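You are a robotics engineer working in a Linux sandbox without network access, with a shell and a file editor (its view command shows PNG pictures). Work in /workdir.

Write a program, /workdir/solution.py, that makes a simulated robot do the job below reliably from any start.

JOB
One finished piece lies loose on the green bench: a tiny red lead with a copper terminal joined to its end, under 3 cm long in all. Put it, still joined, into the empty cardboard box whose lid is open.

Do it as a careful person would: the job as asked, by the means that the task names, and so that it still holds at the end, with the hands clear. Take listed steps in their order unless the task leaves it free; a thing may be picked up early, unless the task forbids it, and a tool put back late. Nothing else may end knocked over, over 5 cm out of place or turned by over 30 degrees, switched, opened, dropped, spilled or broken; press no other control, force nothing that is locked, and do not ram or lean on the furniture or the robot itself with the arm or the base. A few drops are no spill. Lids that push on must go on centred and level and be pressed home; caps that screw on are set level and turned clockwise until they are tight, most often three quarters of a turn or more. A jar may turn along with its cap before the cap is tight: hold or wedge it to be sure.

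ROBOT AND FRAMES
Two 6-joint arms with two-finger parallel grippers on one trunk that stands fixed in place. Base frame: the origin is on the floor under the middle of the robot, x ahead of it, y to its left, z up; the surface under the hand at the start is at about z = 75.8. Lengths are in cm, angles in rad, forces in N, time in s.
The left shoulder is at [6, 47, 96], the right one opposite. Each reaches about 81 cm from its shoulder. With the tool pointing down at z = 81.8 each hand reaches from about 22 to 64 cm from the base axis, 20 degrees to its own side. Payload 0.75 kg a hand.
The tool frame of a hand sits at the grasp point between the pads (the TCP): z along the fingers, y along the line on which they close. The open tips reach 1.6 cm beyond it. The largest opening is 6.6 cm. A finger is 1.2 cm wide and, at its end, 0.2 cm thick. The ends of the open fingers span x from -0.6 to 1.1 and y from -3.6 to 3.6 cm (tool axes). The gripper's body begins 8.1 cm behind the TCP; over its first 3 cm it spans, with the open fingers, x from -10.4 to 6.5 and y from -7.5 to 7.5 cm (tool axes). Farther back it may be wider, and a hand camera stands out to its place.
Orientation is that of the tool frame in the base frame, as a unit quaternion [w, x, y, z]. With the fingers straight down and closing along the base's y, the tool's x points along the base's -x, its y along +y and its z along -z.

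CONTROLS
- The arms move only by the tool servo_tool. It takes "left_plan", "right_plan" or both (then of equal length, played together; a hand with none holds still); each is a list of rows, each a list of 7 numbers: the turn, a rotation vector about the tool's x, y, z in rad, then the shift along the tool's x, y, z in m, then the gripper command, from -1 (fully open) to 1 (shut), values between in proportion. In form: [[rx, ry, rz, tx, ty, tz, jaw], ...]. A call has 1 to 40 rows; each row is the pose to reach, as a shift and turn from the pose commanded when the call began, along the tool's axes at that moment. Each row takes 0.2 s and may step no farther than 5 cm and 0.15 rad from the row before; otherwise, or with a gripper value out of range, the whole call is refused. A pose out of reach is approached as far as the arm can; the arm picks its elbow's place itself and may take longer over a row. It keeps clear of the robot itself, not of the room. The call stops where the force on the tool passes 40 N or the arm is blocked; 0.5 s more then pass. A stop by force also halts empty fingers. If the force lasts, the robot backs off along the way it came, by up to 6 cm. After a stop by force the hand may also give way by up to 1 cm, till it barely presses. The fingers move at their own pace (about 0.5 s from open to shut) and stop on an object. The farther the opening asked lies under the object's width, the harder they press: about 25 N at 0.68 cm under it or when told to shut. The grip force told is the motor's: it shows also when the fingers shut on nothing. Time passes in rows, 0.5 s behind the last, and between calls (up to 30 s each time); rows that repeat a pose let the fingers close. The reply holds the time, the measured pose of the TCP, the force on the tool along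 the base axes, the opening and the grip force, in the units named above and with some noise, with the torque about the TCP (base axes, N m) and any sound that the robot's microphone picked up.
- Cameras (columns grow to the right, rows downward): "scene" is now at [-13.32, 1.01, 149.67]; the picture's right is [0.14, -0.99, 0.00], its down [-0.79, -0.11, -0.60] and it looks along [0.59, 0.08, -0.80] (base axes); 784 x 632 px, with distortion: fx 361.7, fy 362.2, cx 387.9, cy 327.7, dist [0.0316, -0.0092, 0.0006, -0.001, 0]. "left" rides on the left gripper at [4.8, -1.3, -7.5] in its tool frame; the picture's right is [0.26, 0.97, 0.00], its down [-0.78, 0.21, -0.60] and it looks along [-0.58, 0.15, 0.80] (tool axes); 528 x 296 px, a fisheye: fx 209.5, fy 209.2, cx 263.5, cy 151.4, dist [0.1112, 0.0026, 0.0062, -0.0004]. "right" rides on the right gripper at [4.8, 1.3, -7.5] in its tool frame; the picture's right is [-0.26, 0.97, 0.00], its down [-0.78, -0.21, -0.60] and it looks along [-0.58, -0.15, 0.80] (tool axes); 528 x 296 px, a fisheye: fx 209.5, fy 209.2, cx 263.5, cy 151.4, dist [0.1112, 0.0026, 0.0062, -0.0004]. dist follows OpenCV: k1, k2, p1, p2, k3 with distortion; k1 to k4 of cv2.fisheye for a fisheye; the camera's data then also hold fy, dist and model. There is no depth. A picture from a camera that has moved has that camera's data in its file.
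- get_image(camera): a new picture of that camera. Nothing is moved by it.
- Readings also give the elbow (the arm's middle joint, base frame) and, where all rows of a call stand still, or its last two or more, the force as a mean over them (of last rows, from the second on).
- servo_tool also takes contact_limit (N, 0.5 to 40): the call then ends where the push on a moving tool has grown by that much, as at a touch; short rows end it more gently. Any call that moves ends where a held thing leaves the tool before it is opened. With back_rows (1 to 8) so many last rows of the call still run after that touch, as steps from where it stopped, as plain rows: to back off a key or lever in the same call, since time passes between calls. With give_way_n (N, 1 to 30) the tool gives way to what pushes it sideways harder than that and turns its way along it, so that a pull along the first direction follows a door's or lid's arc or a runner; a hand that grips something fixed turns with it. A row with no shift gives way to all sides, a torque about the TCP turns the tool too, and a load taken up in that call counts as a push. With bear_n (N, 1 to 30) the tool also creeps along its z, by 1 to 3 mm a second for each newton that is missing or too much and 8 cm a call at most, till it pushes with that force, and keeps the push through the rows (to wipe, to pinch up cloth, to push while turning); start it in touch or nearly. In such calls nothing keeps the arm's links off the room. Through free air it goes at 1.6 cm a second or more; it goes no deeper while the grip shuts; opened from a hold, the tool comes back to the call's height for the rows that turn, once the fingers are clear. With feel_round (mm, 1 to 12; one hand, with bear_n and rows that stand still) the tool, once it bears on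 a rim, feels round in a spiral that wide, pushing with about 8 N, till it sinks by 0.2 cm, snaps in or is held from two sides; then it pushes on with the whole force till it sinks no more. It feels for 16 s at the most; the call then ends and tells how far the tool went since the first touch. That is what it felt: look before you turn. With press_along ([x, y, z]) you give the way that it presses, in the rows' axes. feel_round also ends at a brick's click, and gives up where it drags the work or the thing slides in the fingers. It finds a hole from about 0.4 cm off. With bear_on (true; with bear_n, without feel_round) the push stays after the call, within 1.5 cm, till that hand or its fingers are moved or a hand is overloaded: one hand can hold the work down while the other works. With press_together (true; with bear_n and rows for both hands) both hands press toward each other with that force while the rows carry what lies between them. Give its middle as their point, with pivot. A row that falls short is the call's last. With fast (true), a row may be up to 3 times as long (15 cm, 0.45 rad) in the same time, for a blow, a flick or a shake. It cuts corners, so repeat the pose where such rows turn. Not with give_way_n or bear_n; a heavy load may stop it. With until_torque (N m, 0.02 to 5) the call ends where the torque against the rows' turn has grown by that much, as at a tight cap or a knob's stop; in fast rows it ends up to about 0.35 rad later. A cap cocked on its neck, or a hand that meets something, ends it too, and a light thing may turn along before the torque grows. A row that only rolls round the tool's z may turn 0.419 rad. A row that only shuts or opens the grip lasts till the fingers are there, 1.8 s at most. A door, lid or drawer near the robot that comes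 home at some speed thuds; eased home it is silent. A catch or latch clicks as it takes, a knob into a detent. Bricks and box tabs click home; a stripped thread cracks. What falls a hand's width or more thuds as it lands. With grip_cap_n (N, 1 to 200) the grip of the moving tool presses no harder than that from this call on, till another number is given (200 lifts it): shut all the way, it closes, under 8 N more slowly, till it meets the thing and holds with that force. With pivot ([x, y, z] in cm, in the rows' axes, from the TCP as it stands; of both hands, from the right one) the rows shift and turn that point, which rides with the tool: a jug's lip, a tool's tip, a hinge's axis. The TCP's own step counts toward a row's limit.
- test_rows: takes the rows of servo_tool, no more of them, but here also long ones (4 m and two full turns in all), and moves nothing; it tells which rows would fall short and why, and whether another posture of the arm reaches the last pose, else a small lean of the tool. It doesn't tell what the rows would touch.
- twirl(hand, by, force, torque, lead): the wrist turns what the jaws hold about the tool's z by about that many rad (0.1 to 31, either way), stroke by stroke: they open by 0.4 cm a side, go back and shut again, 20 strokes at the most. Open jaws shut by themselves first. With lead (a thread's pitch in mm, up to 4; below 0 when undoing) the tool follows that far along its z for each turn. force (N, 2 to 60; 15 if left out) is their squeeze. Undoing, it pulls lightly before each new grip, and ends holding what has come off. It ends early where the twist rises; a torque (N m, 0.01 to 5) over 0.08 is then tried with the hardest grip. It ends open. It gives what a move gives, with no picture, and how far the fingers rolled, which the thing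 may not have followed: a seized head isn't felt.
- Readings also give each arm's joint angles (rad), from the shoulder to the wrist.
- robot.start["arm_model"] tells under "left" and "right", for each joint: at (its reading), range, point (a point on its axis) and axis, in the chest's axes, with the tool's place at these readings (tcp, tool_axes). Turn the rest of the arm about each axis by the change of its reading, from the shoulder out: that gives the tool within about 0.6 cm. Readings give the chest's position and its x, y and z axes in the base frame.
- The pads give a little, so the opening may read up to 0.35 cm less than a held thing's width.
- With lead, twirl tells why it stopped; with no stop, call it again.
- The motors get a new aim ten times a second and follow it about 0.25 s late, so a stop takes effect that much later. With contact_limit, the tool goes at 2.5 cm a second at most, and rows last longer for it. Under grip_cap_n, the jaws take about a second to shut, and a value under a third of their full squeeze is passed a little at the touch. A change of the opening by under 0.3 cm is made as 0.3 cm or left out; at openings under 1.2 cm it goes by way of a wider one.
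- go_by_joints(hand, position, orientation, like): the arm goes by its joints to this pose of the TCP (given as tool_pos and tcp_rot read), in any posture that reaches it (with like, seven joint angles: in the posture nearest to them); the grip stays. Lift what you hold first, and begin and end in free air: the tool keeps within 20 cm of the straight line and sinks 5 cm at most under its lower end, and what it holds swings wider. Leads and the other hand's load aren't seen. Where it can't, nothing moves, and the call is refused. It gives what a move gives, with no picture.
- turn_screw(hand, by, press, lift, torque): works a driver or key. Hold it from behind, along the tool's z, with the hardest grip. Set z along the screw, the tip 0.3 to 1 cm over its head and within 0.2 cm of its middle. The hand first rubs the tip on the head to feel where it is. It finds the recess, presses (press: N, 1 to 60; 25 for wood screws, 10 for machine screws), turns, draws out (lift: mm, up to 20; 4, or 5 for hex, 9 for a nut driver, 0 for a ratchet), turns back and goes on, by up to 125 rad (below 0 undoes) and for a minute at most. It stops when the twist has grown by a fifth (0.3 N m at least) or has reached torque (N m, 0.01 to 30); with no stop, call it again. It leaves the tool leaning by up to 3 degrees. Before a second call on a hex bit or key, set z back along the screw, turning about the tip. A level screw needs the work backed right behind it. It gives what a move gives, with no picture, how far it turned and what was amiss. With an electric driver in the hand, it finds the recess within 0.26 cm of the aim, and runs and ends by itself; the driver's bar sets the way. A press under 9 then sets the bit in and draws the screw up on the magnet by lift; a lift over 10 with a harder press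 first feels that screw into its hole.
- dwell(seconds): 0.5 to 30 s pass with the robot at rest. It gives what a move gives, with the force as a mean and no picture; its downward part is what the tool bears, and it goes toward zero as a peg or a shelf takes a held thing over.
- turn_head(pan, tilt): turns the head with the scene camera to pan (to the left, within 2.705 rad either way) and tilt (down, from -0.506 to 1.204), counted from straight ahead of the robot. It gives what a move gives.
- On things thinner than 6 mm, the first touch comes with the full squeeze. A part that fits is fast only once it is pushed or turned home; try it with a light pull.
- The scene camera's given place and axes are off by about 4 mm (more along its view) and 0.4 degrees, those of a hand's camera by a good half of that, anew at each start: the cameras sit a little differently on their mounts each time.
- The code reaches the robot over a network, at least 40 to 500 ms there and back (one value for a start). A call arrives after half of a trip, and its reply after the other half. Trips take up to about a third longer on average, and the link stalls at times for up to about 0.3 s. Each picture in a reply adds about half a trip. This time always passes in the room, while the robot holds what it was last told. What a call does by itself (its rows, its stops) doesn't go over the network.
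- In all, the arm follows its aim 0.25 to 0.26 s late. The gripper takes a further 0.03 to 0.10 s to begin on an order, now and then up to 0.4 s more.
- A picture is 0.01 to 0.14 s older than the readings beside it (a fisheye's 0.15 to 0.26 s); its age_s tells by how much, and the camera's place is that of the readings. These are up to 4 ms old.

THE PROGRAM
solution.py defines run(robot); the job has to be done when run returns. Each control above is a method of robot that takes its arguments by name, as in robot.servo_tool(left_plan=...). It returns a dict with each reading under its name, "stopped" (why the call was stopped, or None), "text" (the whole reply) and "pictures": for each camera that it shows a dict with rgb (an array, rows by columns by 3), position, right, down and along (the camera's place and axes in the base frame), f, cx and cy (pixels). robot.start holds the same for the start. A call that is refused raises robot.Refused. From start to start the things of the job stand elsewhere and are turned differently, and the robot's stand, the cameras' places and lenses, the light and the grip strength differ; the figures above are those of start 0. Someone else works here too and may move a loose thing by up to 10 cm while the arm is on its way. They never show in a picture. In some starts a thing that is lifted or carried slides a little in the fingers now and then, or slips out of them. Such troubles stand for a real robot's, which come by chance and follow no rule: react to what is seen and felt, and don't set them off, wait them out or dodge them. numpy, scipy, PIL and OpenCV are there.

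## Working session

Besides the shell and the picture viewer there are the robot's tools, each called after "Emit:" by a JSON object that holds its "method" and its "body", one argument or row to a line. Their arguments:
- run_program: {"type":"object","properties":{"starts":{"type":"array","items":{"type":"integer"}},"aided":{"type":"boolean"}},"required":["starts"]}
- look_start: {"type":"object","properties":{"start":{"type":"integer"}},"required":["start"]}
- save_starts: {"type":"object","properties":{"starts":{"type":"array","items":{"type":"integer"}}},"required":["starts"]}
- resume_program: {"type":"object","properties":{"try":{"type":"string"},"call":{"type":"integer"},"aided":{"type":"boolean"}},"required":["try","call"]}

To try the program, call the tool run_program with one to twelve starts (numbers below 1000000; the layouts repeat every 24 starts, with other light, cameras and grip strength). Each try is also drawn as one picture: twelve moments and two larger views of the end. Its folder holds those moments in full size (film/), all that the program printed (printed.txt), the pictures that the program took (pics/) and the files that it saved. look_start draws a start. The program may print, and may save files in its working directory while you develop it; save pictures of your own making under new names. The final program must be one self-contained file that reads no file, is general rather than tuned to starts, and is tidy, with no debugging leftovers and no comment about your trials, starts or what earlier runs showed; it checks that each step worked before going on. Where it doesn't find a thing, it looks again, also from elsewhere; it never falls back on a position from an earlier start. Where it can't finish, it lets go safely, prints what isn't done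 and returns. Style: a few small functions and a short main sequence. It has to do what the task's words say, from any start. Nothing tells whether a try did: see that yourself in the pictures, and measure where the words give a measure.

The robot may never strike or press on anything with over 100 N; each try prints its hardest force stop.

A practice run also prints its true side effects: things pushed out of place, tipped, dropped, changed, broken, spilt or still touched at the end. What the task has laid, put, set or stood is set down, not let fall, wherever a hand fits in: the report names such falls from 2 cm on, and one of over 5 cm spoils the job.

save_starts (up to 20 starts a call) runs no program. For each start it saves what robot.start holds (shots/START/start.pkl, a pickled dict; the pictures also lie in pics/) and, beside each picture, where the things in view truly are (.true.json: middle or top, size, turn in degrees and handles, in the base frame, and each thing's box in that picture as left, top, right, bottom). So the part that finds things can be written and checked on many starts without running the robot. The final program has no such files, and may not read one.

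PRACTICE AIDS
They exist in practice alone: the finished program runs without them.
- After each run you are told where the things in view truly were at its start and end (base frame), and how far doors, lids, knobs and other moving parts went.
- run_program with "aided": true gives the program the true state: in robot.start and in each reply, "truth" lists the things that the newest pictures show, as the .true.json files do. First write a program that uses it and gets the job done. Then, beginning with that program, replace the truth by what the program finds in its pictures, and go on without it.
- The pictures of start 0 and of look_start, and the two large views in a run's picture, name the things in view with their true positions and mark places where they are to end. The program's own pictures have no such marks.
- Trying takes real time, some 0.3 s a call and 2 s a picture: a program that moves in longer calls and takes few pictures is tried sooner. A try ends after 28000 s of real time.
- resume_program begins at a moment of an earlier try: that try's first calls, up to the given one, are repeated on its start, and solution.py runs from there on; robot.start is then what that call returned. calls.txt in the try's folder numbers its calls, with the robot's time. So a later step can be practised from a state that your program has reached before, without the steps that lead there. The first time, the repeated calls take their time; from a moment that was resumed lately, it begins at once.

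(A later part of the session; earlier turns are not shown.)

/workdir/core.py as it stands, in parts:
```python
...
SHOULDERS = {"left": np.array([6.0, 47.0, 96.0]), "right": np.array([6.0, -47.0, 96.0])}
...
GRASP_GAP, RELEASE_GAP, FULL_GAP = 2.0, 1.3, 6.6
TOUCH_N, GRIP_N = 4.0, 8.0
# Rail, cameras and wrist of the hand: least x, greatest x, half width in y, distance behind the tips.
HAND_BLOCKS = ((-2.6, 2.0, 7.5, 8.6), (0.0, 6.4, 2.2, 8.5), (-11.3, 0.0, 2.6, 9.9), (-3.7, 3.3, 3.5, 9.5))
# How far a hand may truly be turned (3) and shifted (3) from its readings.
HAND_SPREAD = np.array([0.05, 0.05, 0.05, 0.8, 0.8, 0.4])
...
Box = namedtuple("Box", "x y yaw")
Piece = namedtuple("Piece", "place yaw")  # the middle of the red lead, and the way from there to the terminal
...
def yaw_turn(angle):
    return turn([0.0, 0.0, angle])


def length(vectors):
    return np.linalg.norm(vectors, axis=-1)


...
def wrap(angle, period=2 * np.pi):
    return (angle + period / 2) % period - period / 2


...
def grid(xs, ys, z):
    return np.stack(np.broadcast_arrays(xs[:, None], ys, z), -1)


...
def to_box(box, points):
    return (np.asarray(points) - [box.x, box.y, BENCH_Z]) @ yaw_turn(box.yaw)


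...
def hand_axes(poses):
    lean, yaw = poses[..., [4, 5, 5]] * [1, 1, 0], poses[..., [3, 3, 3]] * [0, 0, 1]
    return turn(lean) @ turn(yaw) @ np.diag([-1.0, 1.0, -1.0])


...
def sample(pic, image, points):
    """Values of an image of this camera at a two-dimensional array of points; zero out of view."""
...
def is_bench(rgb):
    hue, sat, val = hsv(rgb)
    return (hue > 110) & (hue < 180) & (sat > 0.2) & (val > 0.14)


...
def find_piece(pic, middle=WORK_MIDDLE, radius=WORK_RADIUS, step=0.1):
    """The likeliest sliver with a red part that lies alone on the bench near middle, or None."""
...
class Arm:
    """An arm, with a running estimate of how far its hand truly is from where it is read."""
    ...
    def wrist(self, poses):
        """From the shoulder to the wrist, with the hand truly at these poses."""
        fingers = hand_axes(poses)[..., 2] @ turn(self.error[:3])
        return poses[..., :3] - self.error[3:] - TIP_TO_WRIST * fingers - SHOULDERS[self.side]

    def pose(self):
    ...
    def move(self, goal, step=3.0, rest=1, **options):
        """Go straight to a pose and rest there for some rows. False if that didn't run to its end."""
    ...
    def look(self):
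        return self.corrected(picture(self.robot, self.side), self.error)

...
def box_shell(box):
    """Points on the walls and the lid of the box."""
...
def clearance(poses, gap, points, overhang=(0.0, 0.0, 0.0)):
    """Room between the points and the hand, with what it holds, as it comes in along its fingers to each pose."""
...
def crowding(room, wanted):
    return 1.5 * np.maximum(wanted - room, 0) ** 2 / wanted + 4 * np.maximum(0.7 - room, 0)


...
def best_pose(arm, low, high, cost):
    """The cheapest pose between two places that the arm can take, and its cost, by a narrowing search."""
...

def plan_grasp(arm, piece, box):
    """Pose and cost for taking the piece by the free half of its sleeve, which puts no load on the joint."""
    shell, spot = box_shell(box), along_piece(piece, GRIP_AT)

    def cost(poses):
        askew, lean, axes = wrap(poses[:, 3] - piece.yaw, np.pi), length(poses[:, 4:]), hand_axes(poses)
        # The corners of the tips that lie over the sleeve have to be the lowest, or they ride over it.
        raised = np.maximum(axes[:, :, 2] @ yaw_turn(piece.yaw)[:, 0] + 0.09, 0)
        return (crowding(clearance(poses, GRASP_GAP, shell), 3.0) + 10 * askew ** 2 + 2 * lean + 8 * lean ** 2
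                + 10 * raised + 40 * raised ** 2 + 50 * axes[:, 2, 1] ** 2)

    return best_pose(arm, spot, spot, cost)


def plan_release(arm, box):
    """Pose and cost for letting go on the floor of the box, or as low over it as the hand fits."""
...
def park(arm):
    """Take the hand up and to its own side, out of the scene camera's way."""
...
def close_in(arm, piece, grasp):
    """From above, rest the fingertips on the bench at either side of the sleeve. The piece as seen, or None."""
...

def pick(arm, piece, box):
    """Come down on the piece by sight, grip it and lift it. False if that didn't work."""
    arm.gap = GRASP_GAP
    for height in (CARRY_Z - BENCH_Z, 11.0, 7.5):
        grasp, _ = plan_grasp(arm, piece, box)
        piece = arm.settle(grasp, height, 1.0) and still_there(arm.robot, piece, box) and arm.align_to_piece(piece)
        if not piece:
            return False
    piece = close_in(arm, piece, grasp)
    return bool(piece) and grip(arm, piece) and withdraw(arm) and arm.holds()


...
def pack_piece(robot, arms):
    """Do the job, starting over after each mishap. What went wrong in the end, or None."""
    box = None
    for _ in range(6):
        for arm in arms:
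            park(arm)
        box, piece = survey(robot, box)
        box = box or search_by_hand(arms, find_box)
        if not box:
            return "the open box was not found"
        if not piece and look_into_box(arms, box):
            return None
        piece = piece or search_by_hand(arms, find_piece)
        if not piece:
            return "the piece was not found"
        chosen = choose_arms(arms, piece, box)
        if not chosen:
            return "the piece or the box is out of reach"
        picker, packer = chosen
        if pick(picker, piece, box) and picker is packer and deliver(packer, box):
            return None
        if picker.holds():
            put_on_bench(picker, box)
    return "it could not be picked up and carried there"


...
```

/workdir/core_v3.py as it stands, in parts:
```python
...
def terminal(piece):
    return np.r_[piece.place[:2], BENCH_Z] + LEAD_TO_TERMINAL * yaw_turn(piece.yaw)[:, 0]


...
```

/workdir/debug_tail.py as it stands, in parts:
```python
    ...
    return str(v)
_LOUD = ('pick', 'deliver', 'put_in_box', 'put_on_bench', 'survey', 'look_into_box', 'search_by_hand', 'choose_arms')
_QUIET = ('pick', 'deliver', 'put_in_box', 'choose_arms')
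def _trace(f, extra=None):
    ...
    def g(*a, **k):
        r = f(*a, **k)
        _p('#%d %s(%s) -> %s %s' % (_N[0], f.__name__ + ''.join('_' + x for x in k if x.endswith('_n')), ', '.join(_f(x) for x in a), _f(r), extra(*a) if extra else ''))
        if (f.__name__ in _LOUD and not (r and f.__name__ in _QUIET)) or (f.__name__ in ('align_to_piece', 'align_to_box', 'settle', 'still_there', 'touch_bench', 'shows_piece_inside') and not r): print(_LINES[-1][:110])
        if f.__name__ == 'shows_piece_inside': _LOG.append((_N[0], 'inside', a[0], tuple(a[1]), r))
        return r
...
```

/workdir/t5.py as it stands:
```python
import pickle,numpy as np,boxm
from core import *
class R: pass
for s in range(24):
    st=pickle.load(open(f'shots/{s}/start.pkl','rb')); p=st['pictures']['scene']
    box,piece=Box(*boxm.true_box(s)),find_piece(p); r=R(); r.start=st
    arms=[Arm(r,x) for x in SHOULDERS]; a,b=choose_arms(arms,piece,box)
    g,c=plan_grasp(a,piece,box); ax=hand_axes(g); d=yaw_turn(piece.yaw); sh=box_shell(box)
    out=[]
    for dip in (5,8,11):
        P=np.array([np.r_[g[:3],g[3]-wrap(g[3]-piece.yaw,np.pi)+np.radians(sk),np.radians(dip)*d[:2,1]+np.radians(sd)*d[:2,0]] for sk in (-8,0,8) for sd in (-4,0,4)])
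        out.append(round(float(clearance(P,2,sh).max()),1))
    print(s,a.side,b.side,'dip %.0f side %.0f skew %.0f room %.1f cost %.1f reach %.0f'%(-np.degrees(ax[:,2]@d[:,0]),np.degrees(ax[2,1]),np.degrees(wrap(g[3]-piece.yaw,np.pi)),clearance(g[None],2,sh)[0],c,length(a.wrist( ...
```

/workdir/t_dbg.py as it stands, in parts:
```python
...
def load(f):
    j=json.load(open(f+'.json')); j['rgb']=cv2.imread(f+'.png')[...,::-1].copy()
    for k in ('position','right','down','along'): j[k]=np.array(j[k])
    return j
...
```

```bash
cd /workdir && cp core.py core_v6.py && python - <<'E'
s=open('core.py').read()
s=s.replace("""TOUCH_N, GRIP_N = 4.0, 8.0
""","""TOUCH_N, GRIP_N = 4.0, 8.0
# The range of dips (see dip) at which the grip spares the joint, and how far the piece is slid to allow one.
LEAST_DIP, MOST_DIP, SLIDE = 0.09, 0.24, 4.5
""")
s=s.replace('''def plan_grasp(arm, piece, box):''','''def dip(poses, piece):
    """How far the hand leans along the piece, towards its terminal."""
    return -hand_axes(poses)[..., 2] @ yaw_turn(piece.yaw)[:, 0]


def plan_grasp(arm, piece, box):''')
s=s.replace('''        askew, lean, axes = wrap(poses[:, 3] - piece.yaw, np.pi), length(poses[:, 4:]), hand_axes(poses)
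        # The corners of the tips that lie over the sleeve have to be the lowest, or they ride over it.
        raised = np.maximum(axes[:, :, 2] @ yaw_turn(piece.yaw)[:, 0] + 0.09, 0)
        return (crowding(clearance(poses, GRASP_GAP, shell), 3.0) + 10 * askew ** 2 + 2 * lean + 8 * lean ** 2
                + 10 * raised + 40 * raised ** 2 + 50 * axes[:, 2, 1] ** 2)

    return best_pose(arm, spot, spot, cost)
''','''        askew, lean, dips = wrap(poses[:, 3] - piece.yaw, np.pi), length(poses[:, 4:]), dip(poses, piece)
        # The corners of the tips that lie over the sleeve have to be the lowest, or they ride over it.
        raised, steep = np.maximum(LEAST_DIP - dips, 0), np.clip(dips - 0.6 * MOST_DIP, 0, 0.4 * MOST_DIP)
        return (crowding(clearance(poses, GRASP_GAP, shell), 3.0) + 10 * askew ** 2 + 2 * lean + 8 * lean ** 2
                + 10 * raised + 40 * raised ** 2 + 5 * steep + 50 * hand_axes(poses)[:, 2, 1] ** 2)

    return best_pose(arm, spot, spot, cost)


def plan_slide(arm, piece, box):
    """A sideways shift over bare bench after which the piece is easier to grip, or None."""
    pic, axes = arm.look(), yaw_turn(piece.yaw)
    best, least_cost = None, plan_grasp(arm, piece, box)[1] - 0.5
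    for way in (SLIDE, -SLIDE):
        lane = piece.place + grid(np.linspace(-1.2, 2.2, 8), way * np.linspace(0.3, 1.3, 12), 0.0) @ axes.T
        cost = plan_grasp(arm, Piece(piece.place + way * axes[:, 1], piece.yaw), box)[1]
        if cost < least_cost and is_bench(sample(pic, pic["rgb"], lane)).mean() > 0.95:
            best, least_cost = way * axes[:, 1], cost
    return best
''')
s=s.replace('''def pick(arm, piece, box):
    """Come down on the piece by sight, grip it and lift it. False if that didn't work."""
''','''def pick(arm, piece, box, may_slide):
    """Come down on the piece by sight, grip it and lift it. False if that didn't work, or if it lay
    too close to the box and was only slid away from it with the open fingers."""
''')
s=s.replace('''    piece = close_in(arm, piece, grasp)
    return bool''','''    slide = plan_slide(arm, piece, box) if may_slide and dip(grasp, piece) > MOST_DIP else None
    piece = close_in(arm, piece, grasp)
    if piece and slide is not None:
        arm.move(arm.pose() + np.r_[slide, 0, 0, 0], step=0.4, bear_n=TOUCH_N)
        return False
    return bool''')
s=s.replace("""    for _ in range(6):
        for arm in arms:
            park(arm)""","""    for attempt in range(7):
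        for arm in arms:
            park(arm)""")
s=s.replace("if pick(picker, piece, box) and","if pick(picker, piece, box, attempt < 3) and")
open('core.py','w').write(s)
d=open('debug_tail.py').read()
d=d.replace("_LOUD = ('pick',","_LOUD = ('plan_slide', 'pick',").replace("(f.__name__ in _LOUD and not (r and f.__name__ in _QUIET))","(f.__name__ in _LOUD and not (f.__name__ in _QUIET and r))")
open('debug_tail.py','w').write(d)
E
python t5.py | awk '$5>6'; python - <<'E'
import pickle,numpy as np,re
from core import *
for run in ('027_start20','027_start44','027_start57','027_start33','027_start140','027_start81'):
    L=pickle.load(open(f'/workdir/runs/{run}/log.pkl','rb'))
    for n,c,p,t,r in L:
        if n in (10,13) and c=='left':
            from t1 import aim
            pc=find_piece(p,aim(p,'left'),7,0.04); ax=yaw_turn(pc.yaw)
            print(run,n,[round(is_bench(sample(p,p['rgb'],pc.place+grid(np.linspace(-1.2,2.2,8),way*np.linspace(0.3,1.3,12),0.0)@ax.T)).mean(),2) for way in (4.5,-4.5)])
E
```

```text
0 left left dip 8 side -3 skew -2 room 8.5 cost 0.8 reach 58 room at 5/8/11 [10.2, 10.4, 10.6]
3 left left dip 8 side -3 skew 4 room 2.0 cost 1.2 reach 56 room at 5/8/11 [2.0, 2.4, 2.8]
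5 right right dip 7 side 4 skew -2 room 1.9 cost 1.3 reach 46 room at 5/8/11 [1.9, 2.1, 2.4]
9 left left dip 25 side 1 skew 13 room 1.1 cost 5.6 reach 57 room at 5/8/11 [-0.2, -0.1, -0.0]
14 left left dip 8 side -4 skew -2 room 3.4 cost 1.0 reach 58 room at 5/8/11 [5.3, 5.5, 5.7]
19 left left dip 8 side -3 skew -3 room 5.0 cost 0.9 reach 58 room at 5/8/11 [4.5, 5.5, 6.5]
20 left left dip 24 side 2 skew 15 room 0.7 cost 6.6 reach 54 room at 5/8/11 [-0.7, -0.7, -0.6]
23 left left dip 11 side 1 skew 3 room 2.2 cost 1.6 reach 57 room at 5/8/11 [1.4, 1.9, 2.5]
027_start20 10 [np.float64(1.0), np.float64(0.49)]
027_start20 13 [np.float64(1.0), np.float64(0.48)]
027_start44 10 [np.float64(1.0), np.float64(0.5)]
027_start44 13 [np.float64(1.0), np.float64(0.49)]
027_start57 10 [np.float64(1.0), np.float64(0.97)]
027_start57 13 [np.float64(1.0), np.float64(0.95)]
027_start33 10 [np.float64(1.0), np.float64(1.0)]
027_start33 13 [np.float64(1.0), np.float64(0.98)]
027_start81 10 [np.float64(1.0), np.float64(0.96)]
027_start81 13 [np.float64(1.0), np.float64(0.95)]
```

```bash
cd /workdir && cat core.py debug_tail.py > solution.py && python -c "import solution"
```

```text
(no output)
```

Emit:
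{"method": "run_program", "body": {
  "starts": [140,57,164,188,212,105,129,153],
  "aided": true
}}

```text
start 140: the program ran to its end; ended at 121 s after 82 calls; force stops 0; side effects: none; picture: runs/028_start140/film.png
truly, at the start (base frame, cm): packing box middle [54.2, 3.3, 79.2], turned -36.0 degrees; packing box lid middle [62.5, 14.8, 86.4], turned to 150.0 degrees (shut 0.0, open 150.0); parts scoop middle [57.3, -29.0, 77.6], turned -45.0 degrees; parts scale tare button middle [66.4, -9.1, 77.9], slid to -0.0 (shut 0.0, open 0.2)
truly, at the end (base frame, cm): joined copper terminal middle [59.9, 7.0, 76.6], turned 57.0 degrees; packing box middle [58.7, 7.1, 79.2], turned -32.0 degrees
truly, parts that move: packing box lid turns from 0 (shut) to 150 (open) degrees: 150 at the start, 150 to 150 on the way, 150 at the end; parts scale tare button slides from 0 (shut) to 2 (open) mm: -0 at the start, -0 to -0 on the way, -0 at the end
#4 survey(, None) -> [Box(54.78,3.55,324.9), Piece(44.87,-1.82,yaw 138)] 
#13 still_there(, Piece(44.87,-1.82,yaw 143), Box(54.78,3.55,324.9)) -> False 
#13 pick(left, Piece(44.87,-1.82,yaw 138), Box(54.78,3.55,324.9), True) -> False 
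#18 survey(, Box(54.78,3.55,324.9)) -> [Box(59.14,7.42,328.5), Piece(44.90,-1.86,yaw 138)] 
#62 grip left at -0.14/-0.01 skew 179 dip 12 side -1 gap 0.27 F 8
The piece lies in the box.

start 57: the program ran to its end; ended at 61 s after 45 calls; force stops 0; side effects: none; picture: runs/028_start57/film.png
truly, at the start (base frame, cm): packing box middle [38.1, 6.7, 79.2], turned 7.0 degrees; packing box lid middle [36.4, 20.9, 86.4], turned to 150.0 degrees (shut 0.0, open 150.0); power bank middle [30.5, 37.0, 77.1], turned -98.0 degrees; parts scale tare button middle [53.4, 5.5, 77.9], slid to -0.0 (shut 0.0, open 0.2); earphone cord middle [41.1, 36.2, 76.1]; used blue glove middle [41.7, 47.0, 81.3]; teal scrap pail middle [41.4, 47.4, 81.3], turned -90.0 degrees; parts scale middle [62.0, 11.0, 76.9], turned -90.0 degrees; earphone middle [34.3, 46.2, 76.7], turned -85.0 degrees
truly, at the end (base frame, cm): packing box middle [38.1, 6.7, 79.2], turned 7.0 degrees; power bank middle [30.5, 37.0, 77.1], turned -98.0 degrees; packing box lid middle [36.4, 20.9, 86.4], turned to 150.0 degrees (shut 0.0, open 150.0); used blue glove middle [41.7, 47.0, 81.3]; teal scrap pail middle [41.4, 47.4, 81.3], turned -90.0 degrees; earphone middle [34.3, 46.2, 76.7], turned -85.0 degrees; earphone cord middle [41.1, 36.2, 76.1]; phone middle [35.6, 59.8, 76.4], turned -102.0 degrees; tea bottle middle [48.3, 60.7, 85.0], turned -162.0 degrees; earphone jack middle [51.6, 30.0, 76.3], turned -90.0 degrees
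truly, parts that move: packing box lid turns from 0 (shut) to 150 (open) degrees: 150 at the start, 150 to 150 on the way, 150 at the end; parts scale tare button slides from 0 (shut) to 2 (open) mm: -0 at the start, -0 to -0 on the way, -0 at the end
#4 survey(, None) -> [Box(38.13,7.20,6.7), Piece(33.11,-4.53,yaw 179)] 
#26 grip right at -0.24/0.03 skew 178 dip 5 side 7 gap 0.33 F 8
The piece lies in the box.

start 164: the program ran to its end; ended at 97 s after 78 calls; force stops 0; side effects: none; picture: runs/028_start164/film.png
truly, at the start (base frame, cm): packing box middle [54.2, 3.3, 79.2], turned -36.0 degrees; parts scoop middle [57.3, -29.0, 77.6], turned -45.0 degrees; packing box lid middle [62.5, 14.8, 86.4], turned to 150.0 degrees (shut 0.0, open 150.0); parts scale tare button middle [66.4, -9.1, 77.9], slid to -0.0 (shut 0.0, open 0.2)
truly, at the end (base frame, cm): joined copper terminal middle [54.6, 4.2, 76.6], turned -36.0 degrees; packing box middle [54.2, 3.3, 79.2], turned -36.0 degrees
truly, parts that move: packing box lid turns from 0 (shut) to 150 (open) degrees: 150 at the start, 150 to 150 on the way, 150 at the end; parts scale tare button slides from 0 (shut) to 2 (open) mm: -0 at the start, -0 to -0 on the way, -0 at the end
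#4 survey(, None) -> [Box(54.54,2.93,324.7), Piece(44.82,-2.51,yaw 138)] 
#14 plan_slide(left, Piece(44.82,-2.51,yaw 143), Box(54.54,2.93,324.7)) -> [-2.7 -3.6  0. ] 
#32 pick(left, Piece(44.82,-2.51,yaw 138), Box(54.54,2.93,324.7), True) -> False 
#37 survey(, Box(54.54,2.93,324.7)) -> [Box(54.68,2.89,324.7), Piece(43.32,-4.44,yaw 66)] 
#58 grip right at -0.29/-0.07 skew -11 dip 3 side -1 gap 0.28 F 8
The piece lies in the box.

start 188: the program ran to its end; ended at 137 s after 109 calls; force stops 0; side effects: none; picture: runs/028_start188/film.png
truly, at the start (base frame, cm): packing box middle [54.2, 3.3, 79.2], turned -36.0 degrees; packing box lid middle [62.5, 14.8, 86.4], turned to 150.0 degrees (shut 0.0, open 150.0); parts scoop middle [57.3, -29.0, 77.6], turned -45.0 degrees
truly, at the end (base frame, cm): joined copper terminal middle [57.1, 3.4, 76.7], turned -36.0 degrees; packing box middle [54.3, 3.2, 79.2], turned -35.0 degrees
truly, parts that move: packing box lid turns from 0 (shut) to 150 (open) degrees: 150 at the start, 150 to 150 on the way, 150 at the end; parts scale tare button slides from 0 (shut) to 2 (open) mm: -0 at the start, -0 to -0 on the way, -0 at the end
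#4 survey(, None) -> [Box(55.34,3.42,324.7), Piece(45.47,-2.01,yaw 137)] 
#14 plan_slide(left, Piece(45.47,-2.01,yaw 143), Box(55.34,3.42,324.7)) -> [-2.69 -3.61  0.  ] 
#53 pick(left, Piece(45.47,-2.01,yaw 137), Box(55.34,3.42,324.7), True) -> False 
#58 survey(, Box(55.34,3.42,324.7)) -> [Box(55.48,3.40,325.2), Piece(44.60,-2.90,yaw 93)] 
#89 grip left at -0.30/0.17 skew -170 dip 11 side 9 gap 0.28 F 9
The piece lies in the box.

start 212: the program ran to its end; ended at 26 s after 17 calls; force stops 0; side effects: none; picture: runs/028_start212/film.png
truly, at the start (base frame, cm): packing box middle [54.2, 3.3, 79.2], turned -36.0 degrees; packing box lid middle [62.5, 14.8, 86.4], turned to 150.0 degrees (shut 0.0, open 150.0); parts scoop middle [57.3, -29.0, 77.6], turned -45.0 degrees; parts scale tare button middle [66.4, -9.1, 77.9], slid to -0.0 (shut 0.0, open 0.2)
truly, at the end (base frame, cm): joined copper terminal middle [43.8, -1.4, 76.3], turned -45.0 degrees; packing box middle [61.8, 2.8, 79.2], turned -14.0 degrees
truly, parts that move: packing box lid turns from 0 (shut) to 150 (open) degrees: 150 at the start, 150 to 150 on the way, 150 at the end; parts scale tare button slides from 0 (shut) to 2 (open) mm: -0 at the start, -0 to -0 on the way, -0 at the end
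#4 survey(, None) -> [Box(54.85,3.29,324.8), Piece(44.89,-2.15,yaw 139)] 
#12 still_there(, Piece(44.89,-2.15,yaw 143), Box(54.85,3.29,324.8)) -> False 
#12 pick(left, Piece(44.89,-2.15,yaw 139), Box(54.85,3.29,324.8), True) -> False 
#17 survey(, Box(54.85,3.29,324.8)) -> [Box(62.33,2.89,346.7), Piece(44.92,-2.20,yaw 138)] 
#17 choose_arms([left, right], Piece(44.92,-2.20,yaw 138), Box(62.33,2.89,346.7)) -> None 
Not done: the joined piece is not in the box; the piece or the box is out of reach.

start 105: the program ran to its end; ended at 58 s after 47 calls; force stops 0; side effects: none; picture: runs/028_start105/film.png
truly, at the start (base frame, cm): joined copper terminal middle [32.0, -5.0, 76.3], turned 0.0 degrees; packing box middle [38.1, 6.7, 79.2], turned 7.0 degrees; packing box lid middle [36.4, 20.9, 86.4], turned to 150.0 degrees (shut 0.0, open 150.0); joined red lead middle [33.1, -4.9, 76.2], turned 0.0 degrees; parts scale tare button middle [53.4, 5.5, 77.9], slid to -0.0 (shut 0.0, open 0.2); power bank middle [30.5, 37.0, 77.1], turned -98.0 degrees; earphone jack middle [51.6, 30.0, 76.3], turned -90.0 degrees; earphone cord middle [41.1, 36.2, 76.1]; parts scoop middle [61.0, -15.0, 77.6], turned 0.0 degrees; parts scale middle [62.0, 11.0, 76.9], turned -90.0 degrees; used blue glove middle [41.7, 47.0, 81.3]; teal scrap pail middle [41.4, 47.4, 81.3], turned -90.0 degrees; earphone middle [34.3, 46.2, 76.7], turned -85.0 degrees
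truly, at the end (base frame, cm): joined copper terminal middle [39.1, 6.3, 76.7], turned -89.0 degrees; packing box middle [38.1, 6.7, 79.2], turned 7.0 degrees; power bank middle [30.5, 37.0, 77.1], turned -98.0 degrees; packing box lid middle [36.4, 20.9, 86.4], turned to 150.0 degrees (shut 0.0, open 150.0); used blue glove middle [41.7, 47.0, 81.3]; teal scrap pail middle [41.4, 47.4, 81.3], turned -90.0 degrees; earphone middle [34.3, 46.2, 76.7], turned -85.0 degrees; earphone cord middle [41.1, 36.2, 76.1]; phone middle [35.6, 59.8, 76.4], turned -102.0 degrees; tea bottle middle [48.3, 60.7, 85.0], turned -162.0 degrees; earphone jack middle [51.6, 30.0, 76.3], turned -90.0 degrees
truly, parts that move: packing box lid turns from 0 (shut) to 150 (open) degrees: 150 at the start, 150 to 150 on the way, 150 at the end; parts scale tare button slides from 0 (shut) to 2 (open) mm: -0 at the start, -0 to -0 on the way, -0 at the end
#4 survey(, None) -> [Box(38.52,5.92,7.2), Piece(33.32,-5.85,yaw 179)] 
#28 grip right at -0.31/-0.08 skew 177 dip 5 side 7 gap 0.34 F 9
The piece lies in the box.

start 129: the program ran to its end; ended at 151 s after 106 calls; force stops 0; side effects: none; picture: runs/028_start129/film.png
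truly, at the start (base frame, cm): joined copper terminal middle [32.0, -5.0, 76.3], turned 0.0 degrees; packing box middle [38.1, 6.7, 79.2], turned 7.0 degrees; packing box lid middle [36.4, 20.9, 86.4], turned to 150.0 degrees (shut 0.0, open 150.0); earphone jack middle [51.6, 30.0, 76.3], turned -90.0 degrees; earphone cord middle [41.1, 36.2, 76.1]; power bank middle [30.5, 37.0, 77.1], turned -98.0 degrees; parts scale tare button middle [53.4, 5.5, 77.9], slid to -0.0 (shut 0.0, open 0.2); joined red lead middle [33.1, -4.9, 76.2], turned 0.0 degrees; used blue glove middle [41.7, 47.0, 81.3]; teal scrap pail middle [41.4, 47.4, 81.3], turned -90.0 degrees; parts scale middle [62.0, 11.0, 76.9], turned -90.0 degrees; earphone middle [34.3, 46.2, 76.7], turned -85.0 degrees; tea bottle cap middle [48.3, 60.7, 93.3], turned -162.0 degrees
truly, at the end (base frame, cm): joined copper terminal middle [36.5, 6.6, 76.6], turned 96.0 degrees; packing box middle [38.1, 6.7, 79.2], turned 7.0 degrees; power bank middle [30.5, 37.0, 77.1], turned -98.0 degrees; packing box lid middle [36.4, 20.9, 86.4], turned to 150.0 degrees (shut 0.0, open 150.0); used blue glove middle [41.7, 47.0, 81.3]; teal scrap pail middle [41.4, 47.4, 81.3], turned -90.0 degrees; earphone middle [34.3, 46.2, 76.7], turned -85.0 degrees; tea bottle cap middle [48.3, 60.7, 93.3], turned -162.0 degrees; earphone cord middle [41.1, 36.2, 76.1]; phone middle [35.6, 59.8, 76.4], turned -102.0 degrees; tea bottle middle [48.3, 60.7, 85.0], turned -162.0 degrees; earphone jack middle [51.6, 30.0, 76.3], turned -90.0 degrees
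truly, parts that move: packing box lid turns from 0 (shut) to 150 (open) degrees: 150 at the start, 150 to 150 on the way, 150 at the end; parts scale tare button slides from 0 (shut) to 2 (open) mm: -0 at the start, -0 to -0 on the way, -0 at the end
#4 survey(, None) -> [Box(38.43,7.03,7.3), Piece(33.21,-4.70,yaw 179)] 
#14 plan_slide(left, Piece(33.21,-4.70,yaw -177), Box(38.43,7.03,7.3)) -> [ 0.23 -4.49  0.  ] 
#35 pick(left, Piece(33.21,-4.70,yaw 179), Box(38.43,7.03,7.3), True) -> False 
#42 survey(, Box(38.43,7.03,7.3)) -> [Box(38.43,7.15,7.2), Piece(32.96,-6.25,yaw 126)] 
#86 grip left at -0.37/-0.03 skew -171 dip 8 side 3 gap 0.27 F 8
The piece lies in the box.

start 153: the program ran to its end; ended at 147 s after 125 calls; force stops 0; side effects: none; picture: runs/028_start153/film.png
truly, at the start (base frame, cm): packing box middle [38.1, 6.7, 79.2], turned 7.0 degrees; packing box lid middle [36.4, 20.9, 86.4], turned to 150.0 degrees (shut 0.0, open 150.0); joined red lead middle [33.1, -4.9, 76.2], turned 0.0 degrees; parts scale tare button middle [53.4, 5.5, 77.9], slid to -0.0 (shut 0.0, open 0.2); power bank middle [30.5, 37.0, 77.1], turned -98.0 degrees; earphone cord middle [41.1, 36.2, 76.1]; earphone jack middle [51.6, 30.0, 76.3], turned -90.0 degrees; parts scale middle [62.0, 11.0, 76.9], turned -90.0 degrees; used blue glove middle [41.7, 47.0, 81.3]; parts scoop middle [61.0, -15.0, 77.6], turned 0.0 degrees; teal scrap pail middle [41.4, 47.4, 81.3], turned -90.0 degrees; earphone middle [34.3, 46.2, 76.7], turned -85.0 degrees
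truly, at the end (base frame, cm): joined copper terminal middle [36.3, 7.3, 76.6], turned 95.0 degrees; packing box middle [38.1, 6.7, 79.2], turned 7.0 degrees; power bank middle [30.5, 37.0, 77.1], turned -98.0 degrees; used blue glove middle [41.7, 47.0, 81.3]; packing box lid middle [36.4, 20.9, 86.4], turned to 150.0 degrees (shut 0.0, open 150.0); teal scrap pail middle [41.4, 47.4, 81.3], turned -90.0 degrees; earphone middle [34.3, 46.2, 76.7], turned -85.0 degrees; tea bottle cap middle [48.3, 60.7, 93.3], turned -162.0 degrees; earphone cord middle [41.1, 36.2, 76.1]; phone middle [35.6, 59.8, 76.4], turned -102.0 degrees; tea bottle middle [48.3, 60.7, 85.0], turned -162.0 degrees; earphone jack middle [51.6, 30.0, 76.3], turned -90.0 degrees
truly, parts that move: packing box lid turns from 0 (shut) to 150 (open) degrees: 150 at the start, 150 to 150 on the way, 150 at the end; parts scale tare button slides from 0 (shut) to 2 (open) mm: -0 at the start, -0 to -0 on the way, -0 at the end
#4 survey(, None) -> [Box(38.37,5.91,7.3), Piece(33.06,-5.71,yaw 179)] 
#14 plan_slide(left, Piece(33.06,-5.71,yaw -178), Box(38.37,5.91,7.3)) -> [ 0.15 -4.5   0.  ] 
#43 pick(left, Piece(33.06,-5.71,yaw 179), Box(38.37,5.91,7.3), True) -> False 
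#50 survey(, Box(38.37,5.91,7.3)) -> [Box(38.37,5.93,7.2), Piece(32.82,-7.16,yaw 126)] 
#105 grip left at -0.22/0.10 skew -171 dip 8 side 3 gap 0.26 F 9
The piece lies in the box.
```

```bash
cd /workdir && grep -v "find_box\|still_there\|find_piece\|settle\|follow_piece\|align_to_piece" runs/028_start153/trace.txt | sed -n '/^#50 survey/,/^#101/p' | cut -c1-175
```

```text
#50 survey(, Box(38.37,5.91,7.3)) -> [Box(38.37,5.93,7.2), Piece(32.82,-7.16,yaw 126)] 
#50 plan_grasp(left, Piece(32.82,-7.16,yaw 126), Box(38.37,5.93,7.2)) -> [[ 33.   -7.4  76.  -46.1  -4.2  -8.3], 1.97] 
#50 plan_grasp(right, Piece(32.82,-7.16,yaw 126), Box(38.37,5.93,7.2)) -> [[ 33.   -7.4  76.  -45.5  -1.8  -6.4], 1.69] 
#50 plan_release(left, Box(38.37,5.93,7.2)) -> [[38.35  5.91 76.8   7.2   0.6   0.3 ], 0.15] 
#50 plan_release(right, Box(38.37,5.93,7.2)) -> [[39.41  4.33 76.8   7.    8.7  -5.8 ], 0.58] 
#50 choose_arms([left, right], Piece(32.82,-7.16,yaw 126), Box(38.37,5.93,7.2)) -> [left, left] 
#50 plan_grasp(left, Piece(32.82,-7.16,yaw 126), Box(38.37,5.93,7.2)) -> [[ 33.   -7.4  76.  -46.1  -4.2  -8.3], 1.97] 
      truth [('terminal', [32.1, -5.7, 76.2], ''), ('box', [38.1, 6.7, 79.2], 7.0), ('lead', [32.8, -6.5, 76.2], '')]
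#51 move(left, [ 30.5   -6.14  93.   -46.1   -5.8   -9.  ]) -> True off [ 0.06  0.67 -0.34  0.6   0.6   0.  ] F [-11.5, 25.6, -5.3] d 57.2 gap 2.0/0.1 t 64.7
      truth [('box', [38.1, 6.7, 79.2], 7.0)]
#53 plan_grasp(left, Piece(32.82,-7.16,yaw 122), Box(38.37,5.93,7.2)) -> [[ 32.98  -7.41  76.   -48.1   -4.1   -8.3 ], 2.02] 
#54 move(left, [ 31.38  -6.61  87.   -48.1   -4.1   -8.3 ]) -> True off [-0.22 -0.11  0.19 -0.2   0.4  -0.4 ] F [-10.7, 24.4, -1.7] d 57.5 gap 2.0/0.0 t 67.1
      truth [('terminal', [32.1, -5.7, 76.2], ''), ('box', [38.1, 6.7, 79.2], 7.0), ('lead', [32.8, -6.5, 76.2], '')]
#56 plan_grasp(left, Piece(32.82,-7.16,yaw 122), Box(38.37,5.93,7.2)) -> [[ 32.98  -7.41  76.   -48.2   -4.1   -8.2 ], 1.99] 
#57 move(left, [ 31.9   -6.88  83.5  -48.2   -4.1   -8.2 ]) -> True off [ 0.09 -0.41  0.5  -0.5  -0.7  -0.2 ] F [1.1, -4.0, 4.7] d 57.4 gap 2.0/0.1 t 69.4
#60 move(left, [ 32.55  -7.2   79.   -48.2   -4.1   -8.2 ]) -> True off [ 0.04 -0.02 -0.02 -0.1   0.    0.2 ] F [3.1, -4.5, 4.9] d 57.4 gap 2.0/0.1 t 71.5
#63 move(left, [ 32.84  -7.34  77.   -48.2   -4.1   -8.2 ]) -> True off [-0.06  0.37 -0.47  0.    0.6   0.5 ] F [-11.8, 24.4, 4.3] d 57.4 gap 2.0/0.0 t 73.4
#64 move(left, [ 32.84  -7.34  77.   -48.2   -4.1   -8.2 ]) -> True off [ 0.22 -0.01 -0.17  0.4  -0.   -0.1 ] F [1.7, -1.7, 3.9] d 57.6 gap 2.0/0.1 t 74.5
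#66 move_bear_n(left, [ 32.87  -7.35  76.82 -48.2   -4.1   -8.2 ]) -> True off [ 0.25 -0.22 -0.56 -0.3  -0.4  -0.3 ] F [-13.0, 27.7, 8.0] d 57.7 gap 2.0/0.0 t 77.6
#66 touch_bench(left, [ 32.98  -7.41  76.   -48.2   -4.1   -8.2 ]) -> True err [ 0.3 -1.5 -0.3] [-0.01 -0.65  0.01] sd [1.7 1.6 2.8] [0.11 0.1  0.1 ]
#68 move(left, [ 33.49  -8.29  78.6  -48.5   -6.4   -9.4 ]) -> True off [-0.27  0.56 -2.45 -0.1   1.8   0.9 ] F [14.0, -27.8, -2.0] d 57.7 gap 2.0/0.0 t 78.8
#69 move(left, [ 32.75  -7.39  79.   -48.5   -4.4   -8.4 ]) -> True off [ 0.12  0.13 -0.49  0.3   0.   -0.  ] F [14.3, -28.7, -5.5] d 57.4 gap 2.0/0.0 t 80.3
#70 move(left, [ 32.4   -7.05  79.   -48.2   -4.1   -8.2 ]) -> True off [ 0.09 -0.04  0.04 -0.1  -0.1  -0.1 ] F [13.5, -27.6, -5.6] d 57.2 gap 2.0/0.0 t 81.4
#73 move(left, [ 32.69  -7.19  77.   -48.2   -4.1   -8.2 ]) -> True off [-0.03 -0.27  2.11 -0.   -1.2  -0.5 ] F [-4.5, 11.0, 2.9] d 57.2 gap 2.0/0.1 t 83.1
#74 move(left, [ 32.69  -7.19  77.   -48.2   -4.1   -8.2 ]) -> True off [-0.03 -0.34  0.14 -0.   -0.2  -0.1 ] F [-12.3, 26.3, 2.7] d 57.5 gap 2.0/0.0 t 84.2
#75 move(left, [ 32.69  -7.19  77.   -48.2   -4.1   -8.2 ]) -> True off [-0.18  0.06 -0.58 -0.1   0.3   0.2 ] F [6.0, -15.3, 1.1] d 57.3 gap 2.0/0.1 t 85.3
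#76 move(left, [ 32.69  -7.19  77.   -48.2   -4.1   -8.2 ]) -> True off [-0.15  0.16 -0.52  0.    0.7   0.3 ] F [-8.1, 15.9, -2.3] d 57.4 gap 2.0/0.0 t 86.4
#78 move_bear_n(left, [ 32.77  -7.23  76.49 -48.2   -4.1   -8.2 ]) -> True off [ 0.45 -0.5  -0.34  0.2  -1.2  -0.4 ] F [-12.7, 24.9, 9.1] d 57.5 gap 2.0/0.0 t 89.6
#78 touch_bench(left, [ 32.84  -7.26  76.   -48.2   -4.1   -8.2 ]) -> True err [ 0.3 -1.5 -0.3] [ 0.03 -0.7   0.01] sd [1.8 1.8 2.8] [0.12 0.11 0.09]
#80 move(left, [ 33.54  -8.4   78.6  -48.1   -7.3   -9.5 ]) -> True off [-0.17  0.48 -2.29 -0.    1.7   0.7 ] F [5.6, -10.1, -2.4] d 57.5 gap 2.0/0.1 t 90.8
#81 move(left, [ 32.8   -7.47  79.   -48.1   -5.2   -8.5 ]) -> True off [ 0.31  0.12 -0.63  0.1   0.   -0.3 ] F [13.8, -27.5, -6.3] d 57.1 gap 2.0/0.0 t 92.3
#82 move(left, [ 32.26  -6.88  79.   -48.2   -4.1   -8.2 ]) -> True off [-0.05  0.05 -0.05 -0.    0.1   0.1 ] F [13.3, -26.8, -6.1] d 56.9 gap 2.0/0.1 t 93.4
#85 move(left, [ 32.55  -7.03  77.   -48.2   -4.1   -8.2 ]) -> True off [-0.12 -0.42  2.28  0.   -1.4  -0.5 ] F [-7.1, 14.6, 2.7] d 57.0 gap 2.0/0.0 t 95.2
#86 move(left, [ 32.55  -7.03  77.   -48.2   -4.1   -8.2 ]) -> True off [-0.06 -0.23  0.23 -0.2  -0.5  -0.5 ] F [-4.0, 8.6, 4.7] d 57.0 gap 2.0/0.1 t 96.4
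#87 move(left, [ 32.55  -7.03  77.   -48.2   -4.1   -8.2 ]) -> True off [-0.04  0.02 -0.16  0.1   0.2   0.2 ] F [-13.5, 26.1, 2.9] d 57.1 gap 2.0/0.1 t 97.5
#89 move_bear_n(left, [ 32.57  -7.04  76.84 -48.2   -4.1   -8.2 ]) -> True off [ 0.15 -0.21 -0.71 -0.2   0.    0.1 ] F [-10.1, 19.4, 8.6] d 57.3 gap 2.0/0.1 t 100.7
#89 touch_bench(left, [ 32.69  -7.1   76.   -48.2   -4.1   -8.2 ]) -> True err [ 0.3 -1.5 -0.3] [ 0.01 -0.71  0.01] sd [1.9 1.8 2.8] [0.12 0.1  0.08]
#91 move(left, [ 33.04  -7.92  78.56 -48.4   -6.1   -9.  ]) -> True off [-0.16  0.57 -2.41 -0.1   1.6   0.7 ] F [9.7, -22.5, -3.1] d 57.3 gap 2.0/0.0 t 101.8
#92 move(left, [ 32.32  -7.04  79.   -48.4   -4.    -8.1 ]) -> True off [ 0.22  0.18 -0.56  0.4   0.3   0.1 ] F [10.0, -20.8, -6.6] d 57.1 gap 2.0/0.1 t 103.3
#93 move(left, [ 32.41  -6.98  79.   -48.2   -4.1   -8.2 ]) -> True off [-0.05  0.01  0.05 -0.    0.    0.1 ] F [13.8, -28.0, -6.1] d 57.1 gap 2.0/0.1 t 104.4
#96 move(left, [ 32.69  -7.12  77.   -48.2   -4.1   -8.2 ]) -> True off [-0.05 -0.44  2.13 -0.1  -1.7  -0.6 ] F [-4.7, 10.6, 2.8] d 57.0 gap 2.0/0.1 t 106.1
#97 move(left, [ 32.69  -7.12  77.   -48.2   -4.1   -8.2 ]) -> True off [ 0.04 -0.06  0.14  0.1  -0.2  -0.2 ] F [-13.3, 25.7, 2.9] d 57.2 gap 2.0/0.0 t 107.2
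#99 move_bear_n(left, [ 32.67  -7.11  77.14 -48.2   -4.1   -8.2 ]) -> True off [ 0.2  -0.25 -1.02 -0.2  -0.2  -0.2 ] F [-8.6, 13.9, 8.8] d 57.3 gap 2.0/0.1 t 110.4
#99 touch_bench(left, [ 32.84  -7.19  76.   -48.2   -4.1   -8.2 ]) -> True err [ 0.4 -1.5 -0.3] [ 0.03 -0.71  0.02] sd [1.9 1.9 2.8] [0.11 0.1  0.08]
#100 close_in(left, Piece(32.82,-7.16,yaw 123), [ 32.98  -7.41  76.   -48.2   -4.1   -8.2 ]) -> Piece(32.83,-7.12,yaw 123) 
#101 set_fingers(left, 1.30) -> None at [ 32.71  -7.54  76.14 -48.3   -4.4   -8.2 ] gap 1.41/0.4
```

```bash
cd /workdir && cat > t6.py <<'E'
import pickle,numpy as np,core,sys
from core import *
np.set_printoptions(suppress=True,precision=1)
class R: pass
r=R(); r.start=pickle.load(open('shots/20/start.pkl','rb'))
for b in (Box(61.8,2.8,-14),Box(62.3,2.9,-14),Box(64,3,-36),Box(64,3,-10),Box(64,3,-60),Box(62,-3,-36),Box(62,-3,-10),Box(62,-3,-60),Box(61,10,-36),Box(60,-2.6,-10),Box(58.7,7.1,-32),Box(54.2,3.3,-36)):
    b=Box(b.x,b.y,np.radians(b.yaw)); line='%.0f %.0f %.0f'%(b.x,b.y,np.degrees(b.yaw))
    for side in SHOULDERS:
        arm=Arm(r,side); arm.holds=lambda:True; arm.overhang=np.array([-2.0,0,-0.2])
        p,c=plan_release(arm,b)
        line+=f' | {side[0]} {c:4.1f} at {to_box(b,p[:3])} lean {np.degrees(length(p[4:])):3.0f} room {clearance(p[None],RELEASE_GAP,box_shell(b),arm.overhang)[0]:4.1f} d {length(arm.wrist(p)):.1f}'
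    print(line)
E
python t6.py
```

```text
62 3 -14 | l 13.8 at [0.7 2.5 3.7] lean  32 room  0.4 d 59.5 | r 20.2 at [-0.3 -3.6  3.8] lean  34 room -0.4 d 59.5
62 3 -14 | l 14.5 at [0.7 2.4 3.6] lean  33 room  0.3 d 59.5 | r 21.5 at [-0.8 -3.8  3.8] lean  34 room -0.5 d 59.5
64 3 -36 | l 23.9 at [-2.3 -1.1  0.9] lean  34 room -1.9 d 58.5 | r 26.9 at [-2.1 -5.   1. ] lean  34 room -2.1 d 59.1
64 3 -10 | l 17.7 at [0.2 3.2 3.8] lean  34 room -0.0 d 59.5 | r 26.8 at [-2.  -4.8  3.8] lean  34 room -1.2 d 59.5
64 3 -60 | l 18.3 at [ 0.1 -3.6  3.8] lean  34 room -0.1 d 59.5 | r 26.5 at [ 2.2 -5.   1.2] lean  34 room -2.0 d 59.3
62 -3 -36 | l 27.3 at [-3.2  2.4  1. ] lean  34 room -1.2 d 59.5 | r  7.5 at [0.  0.1 2.2] lean  33 room  0.6 d 59.5
62 -3 -10 | l 24.2 at [-1.2  4.8  3.8] lean  34 room -0.9 d 59.5 | r  9.1 at [ 2.2 -1.5  2.6] lean  34 room  0.6 d 59.5
62 -3 -60 | l 24.7 at [-2.3 -4.4  0.8] lean  34 room -1.9 d 59.5 | r  6.2 at [0.3 0.  2. ] lean  33 room  0.7 d 59.4
61 10 -36 | l  5.0 at [ 2.3 -2.7  1.3] lean  25 room  0.6 d 59.5 | r 40.1 at [-1.5 -6.5  1.6] lean  37 room -0.9 d 59.6
60 -3 -10 | l 18.8 at [-0.   3.5  3.8] lean  34 room -0.2 d 59.5 | r  5.9 at [ 2.1 -1.3  1.7] lean  30 room  0.7 d 59.5
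59 7 -32 | l  4.8 at [ 2.3 -1.7  1.3] lean  25 room  0.6 d 59.5 | r 22.3 at [-1.8 -3.6  3.7] lean  34 room -0.7 d 59.5
54 3 -36 | l  3.5 at [2.3 1.4 1.1] lean  22 room  0.8 d 59.2 | r  4.5 at [-0.3 -0.1  1.5] lean  29 room  0.7 d 59.2
```

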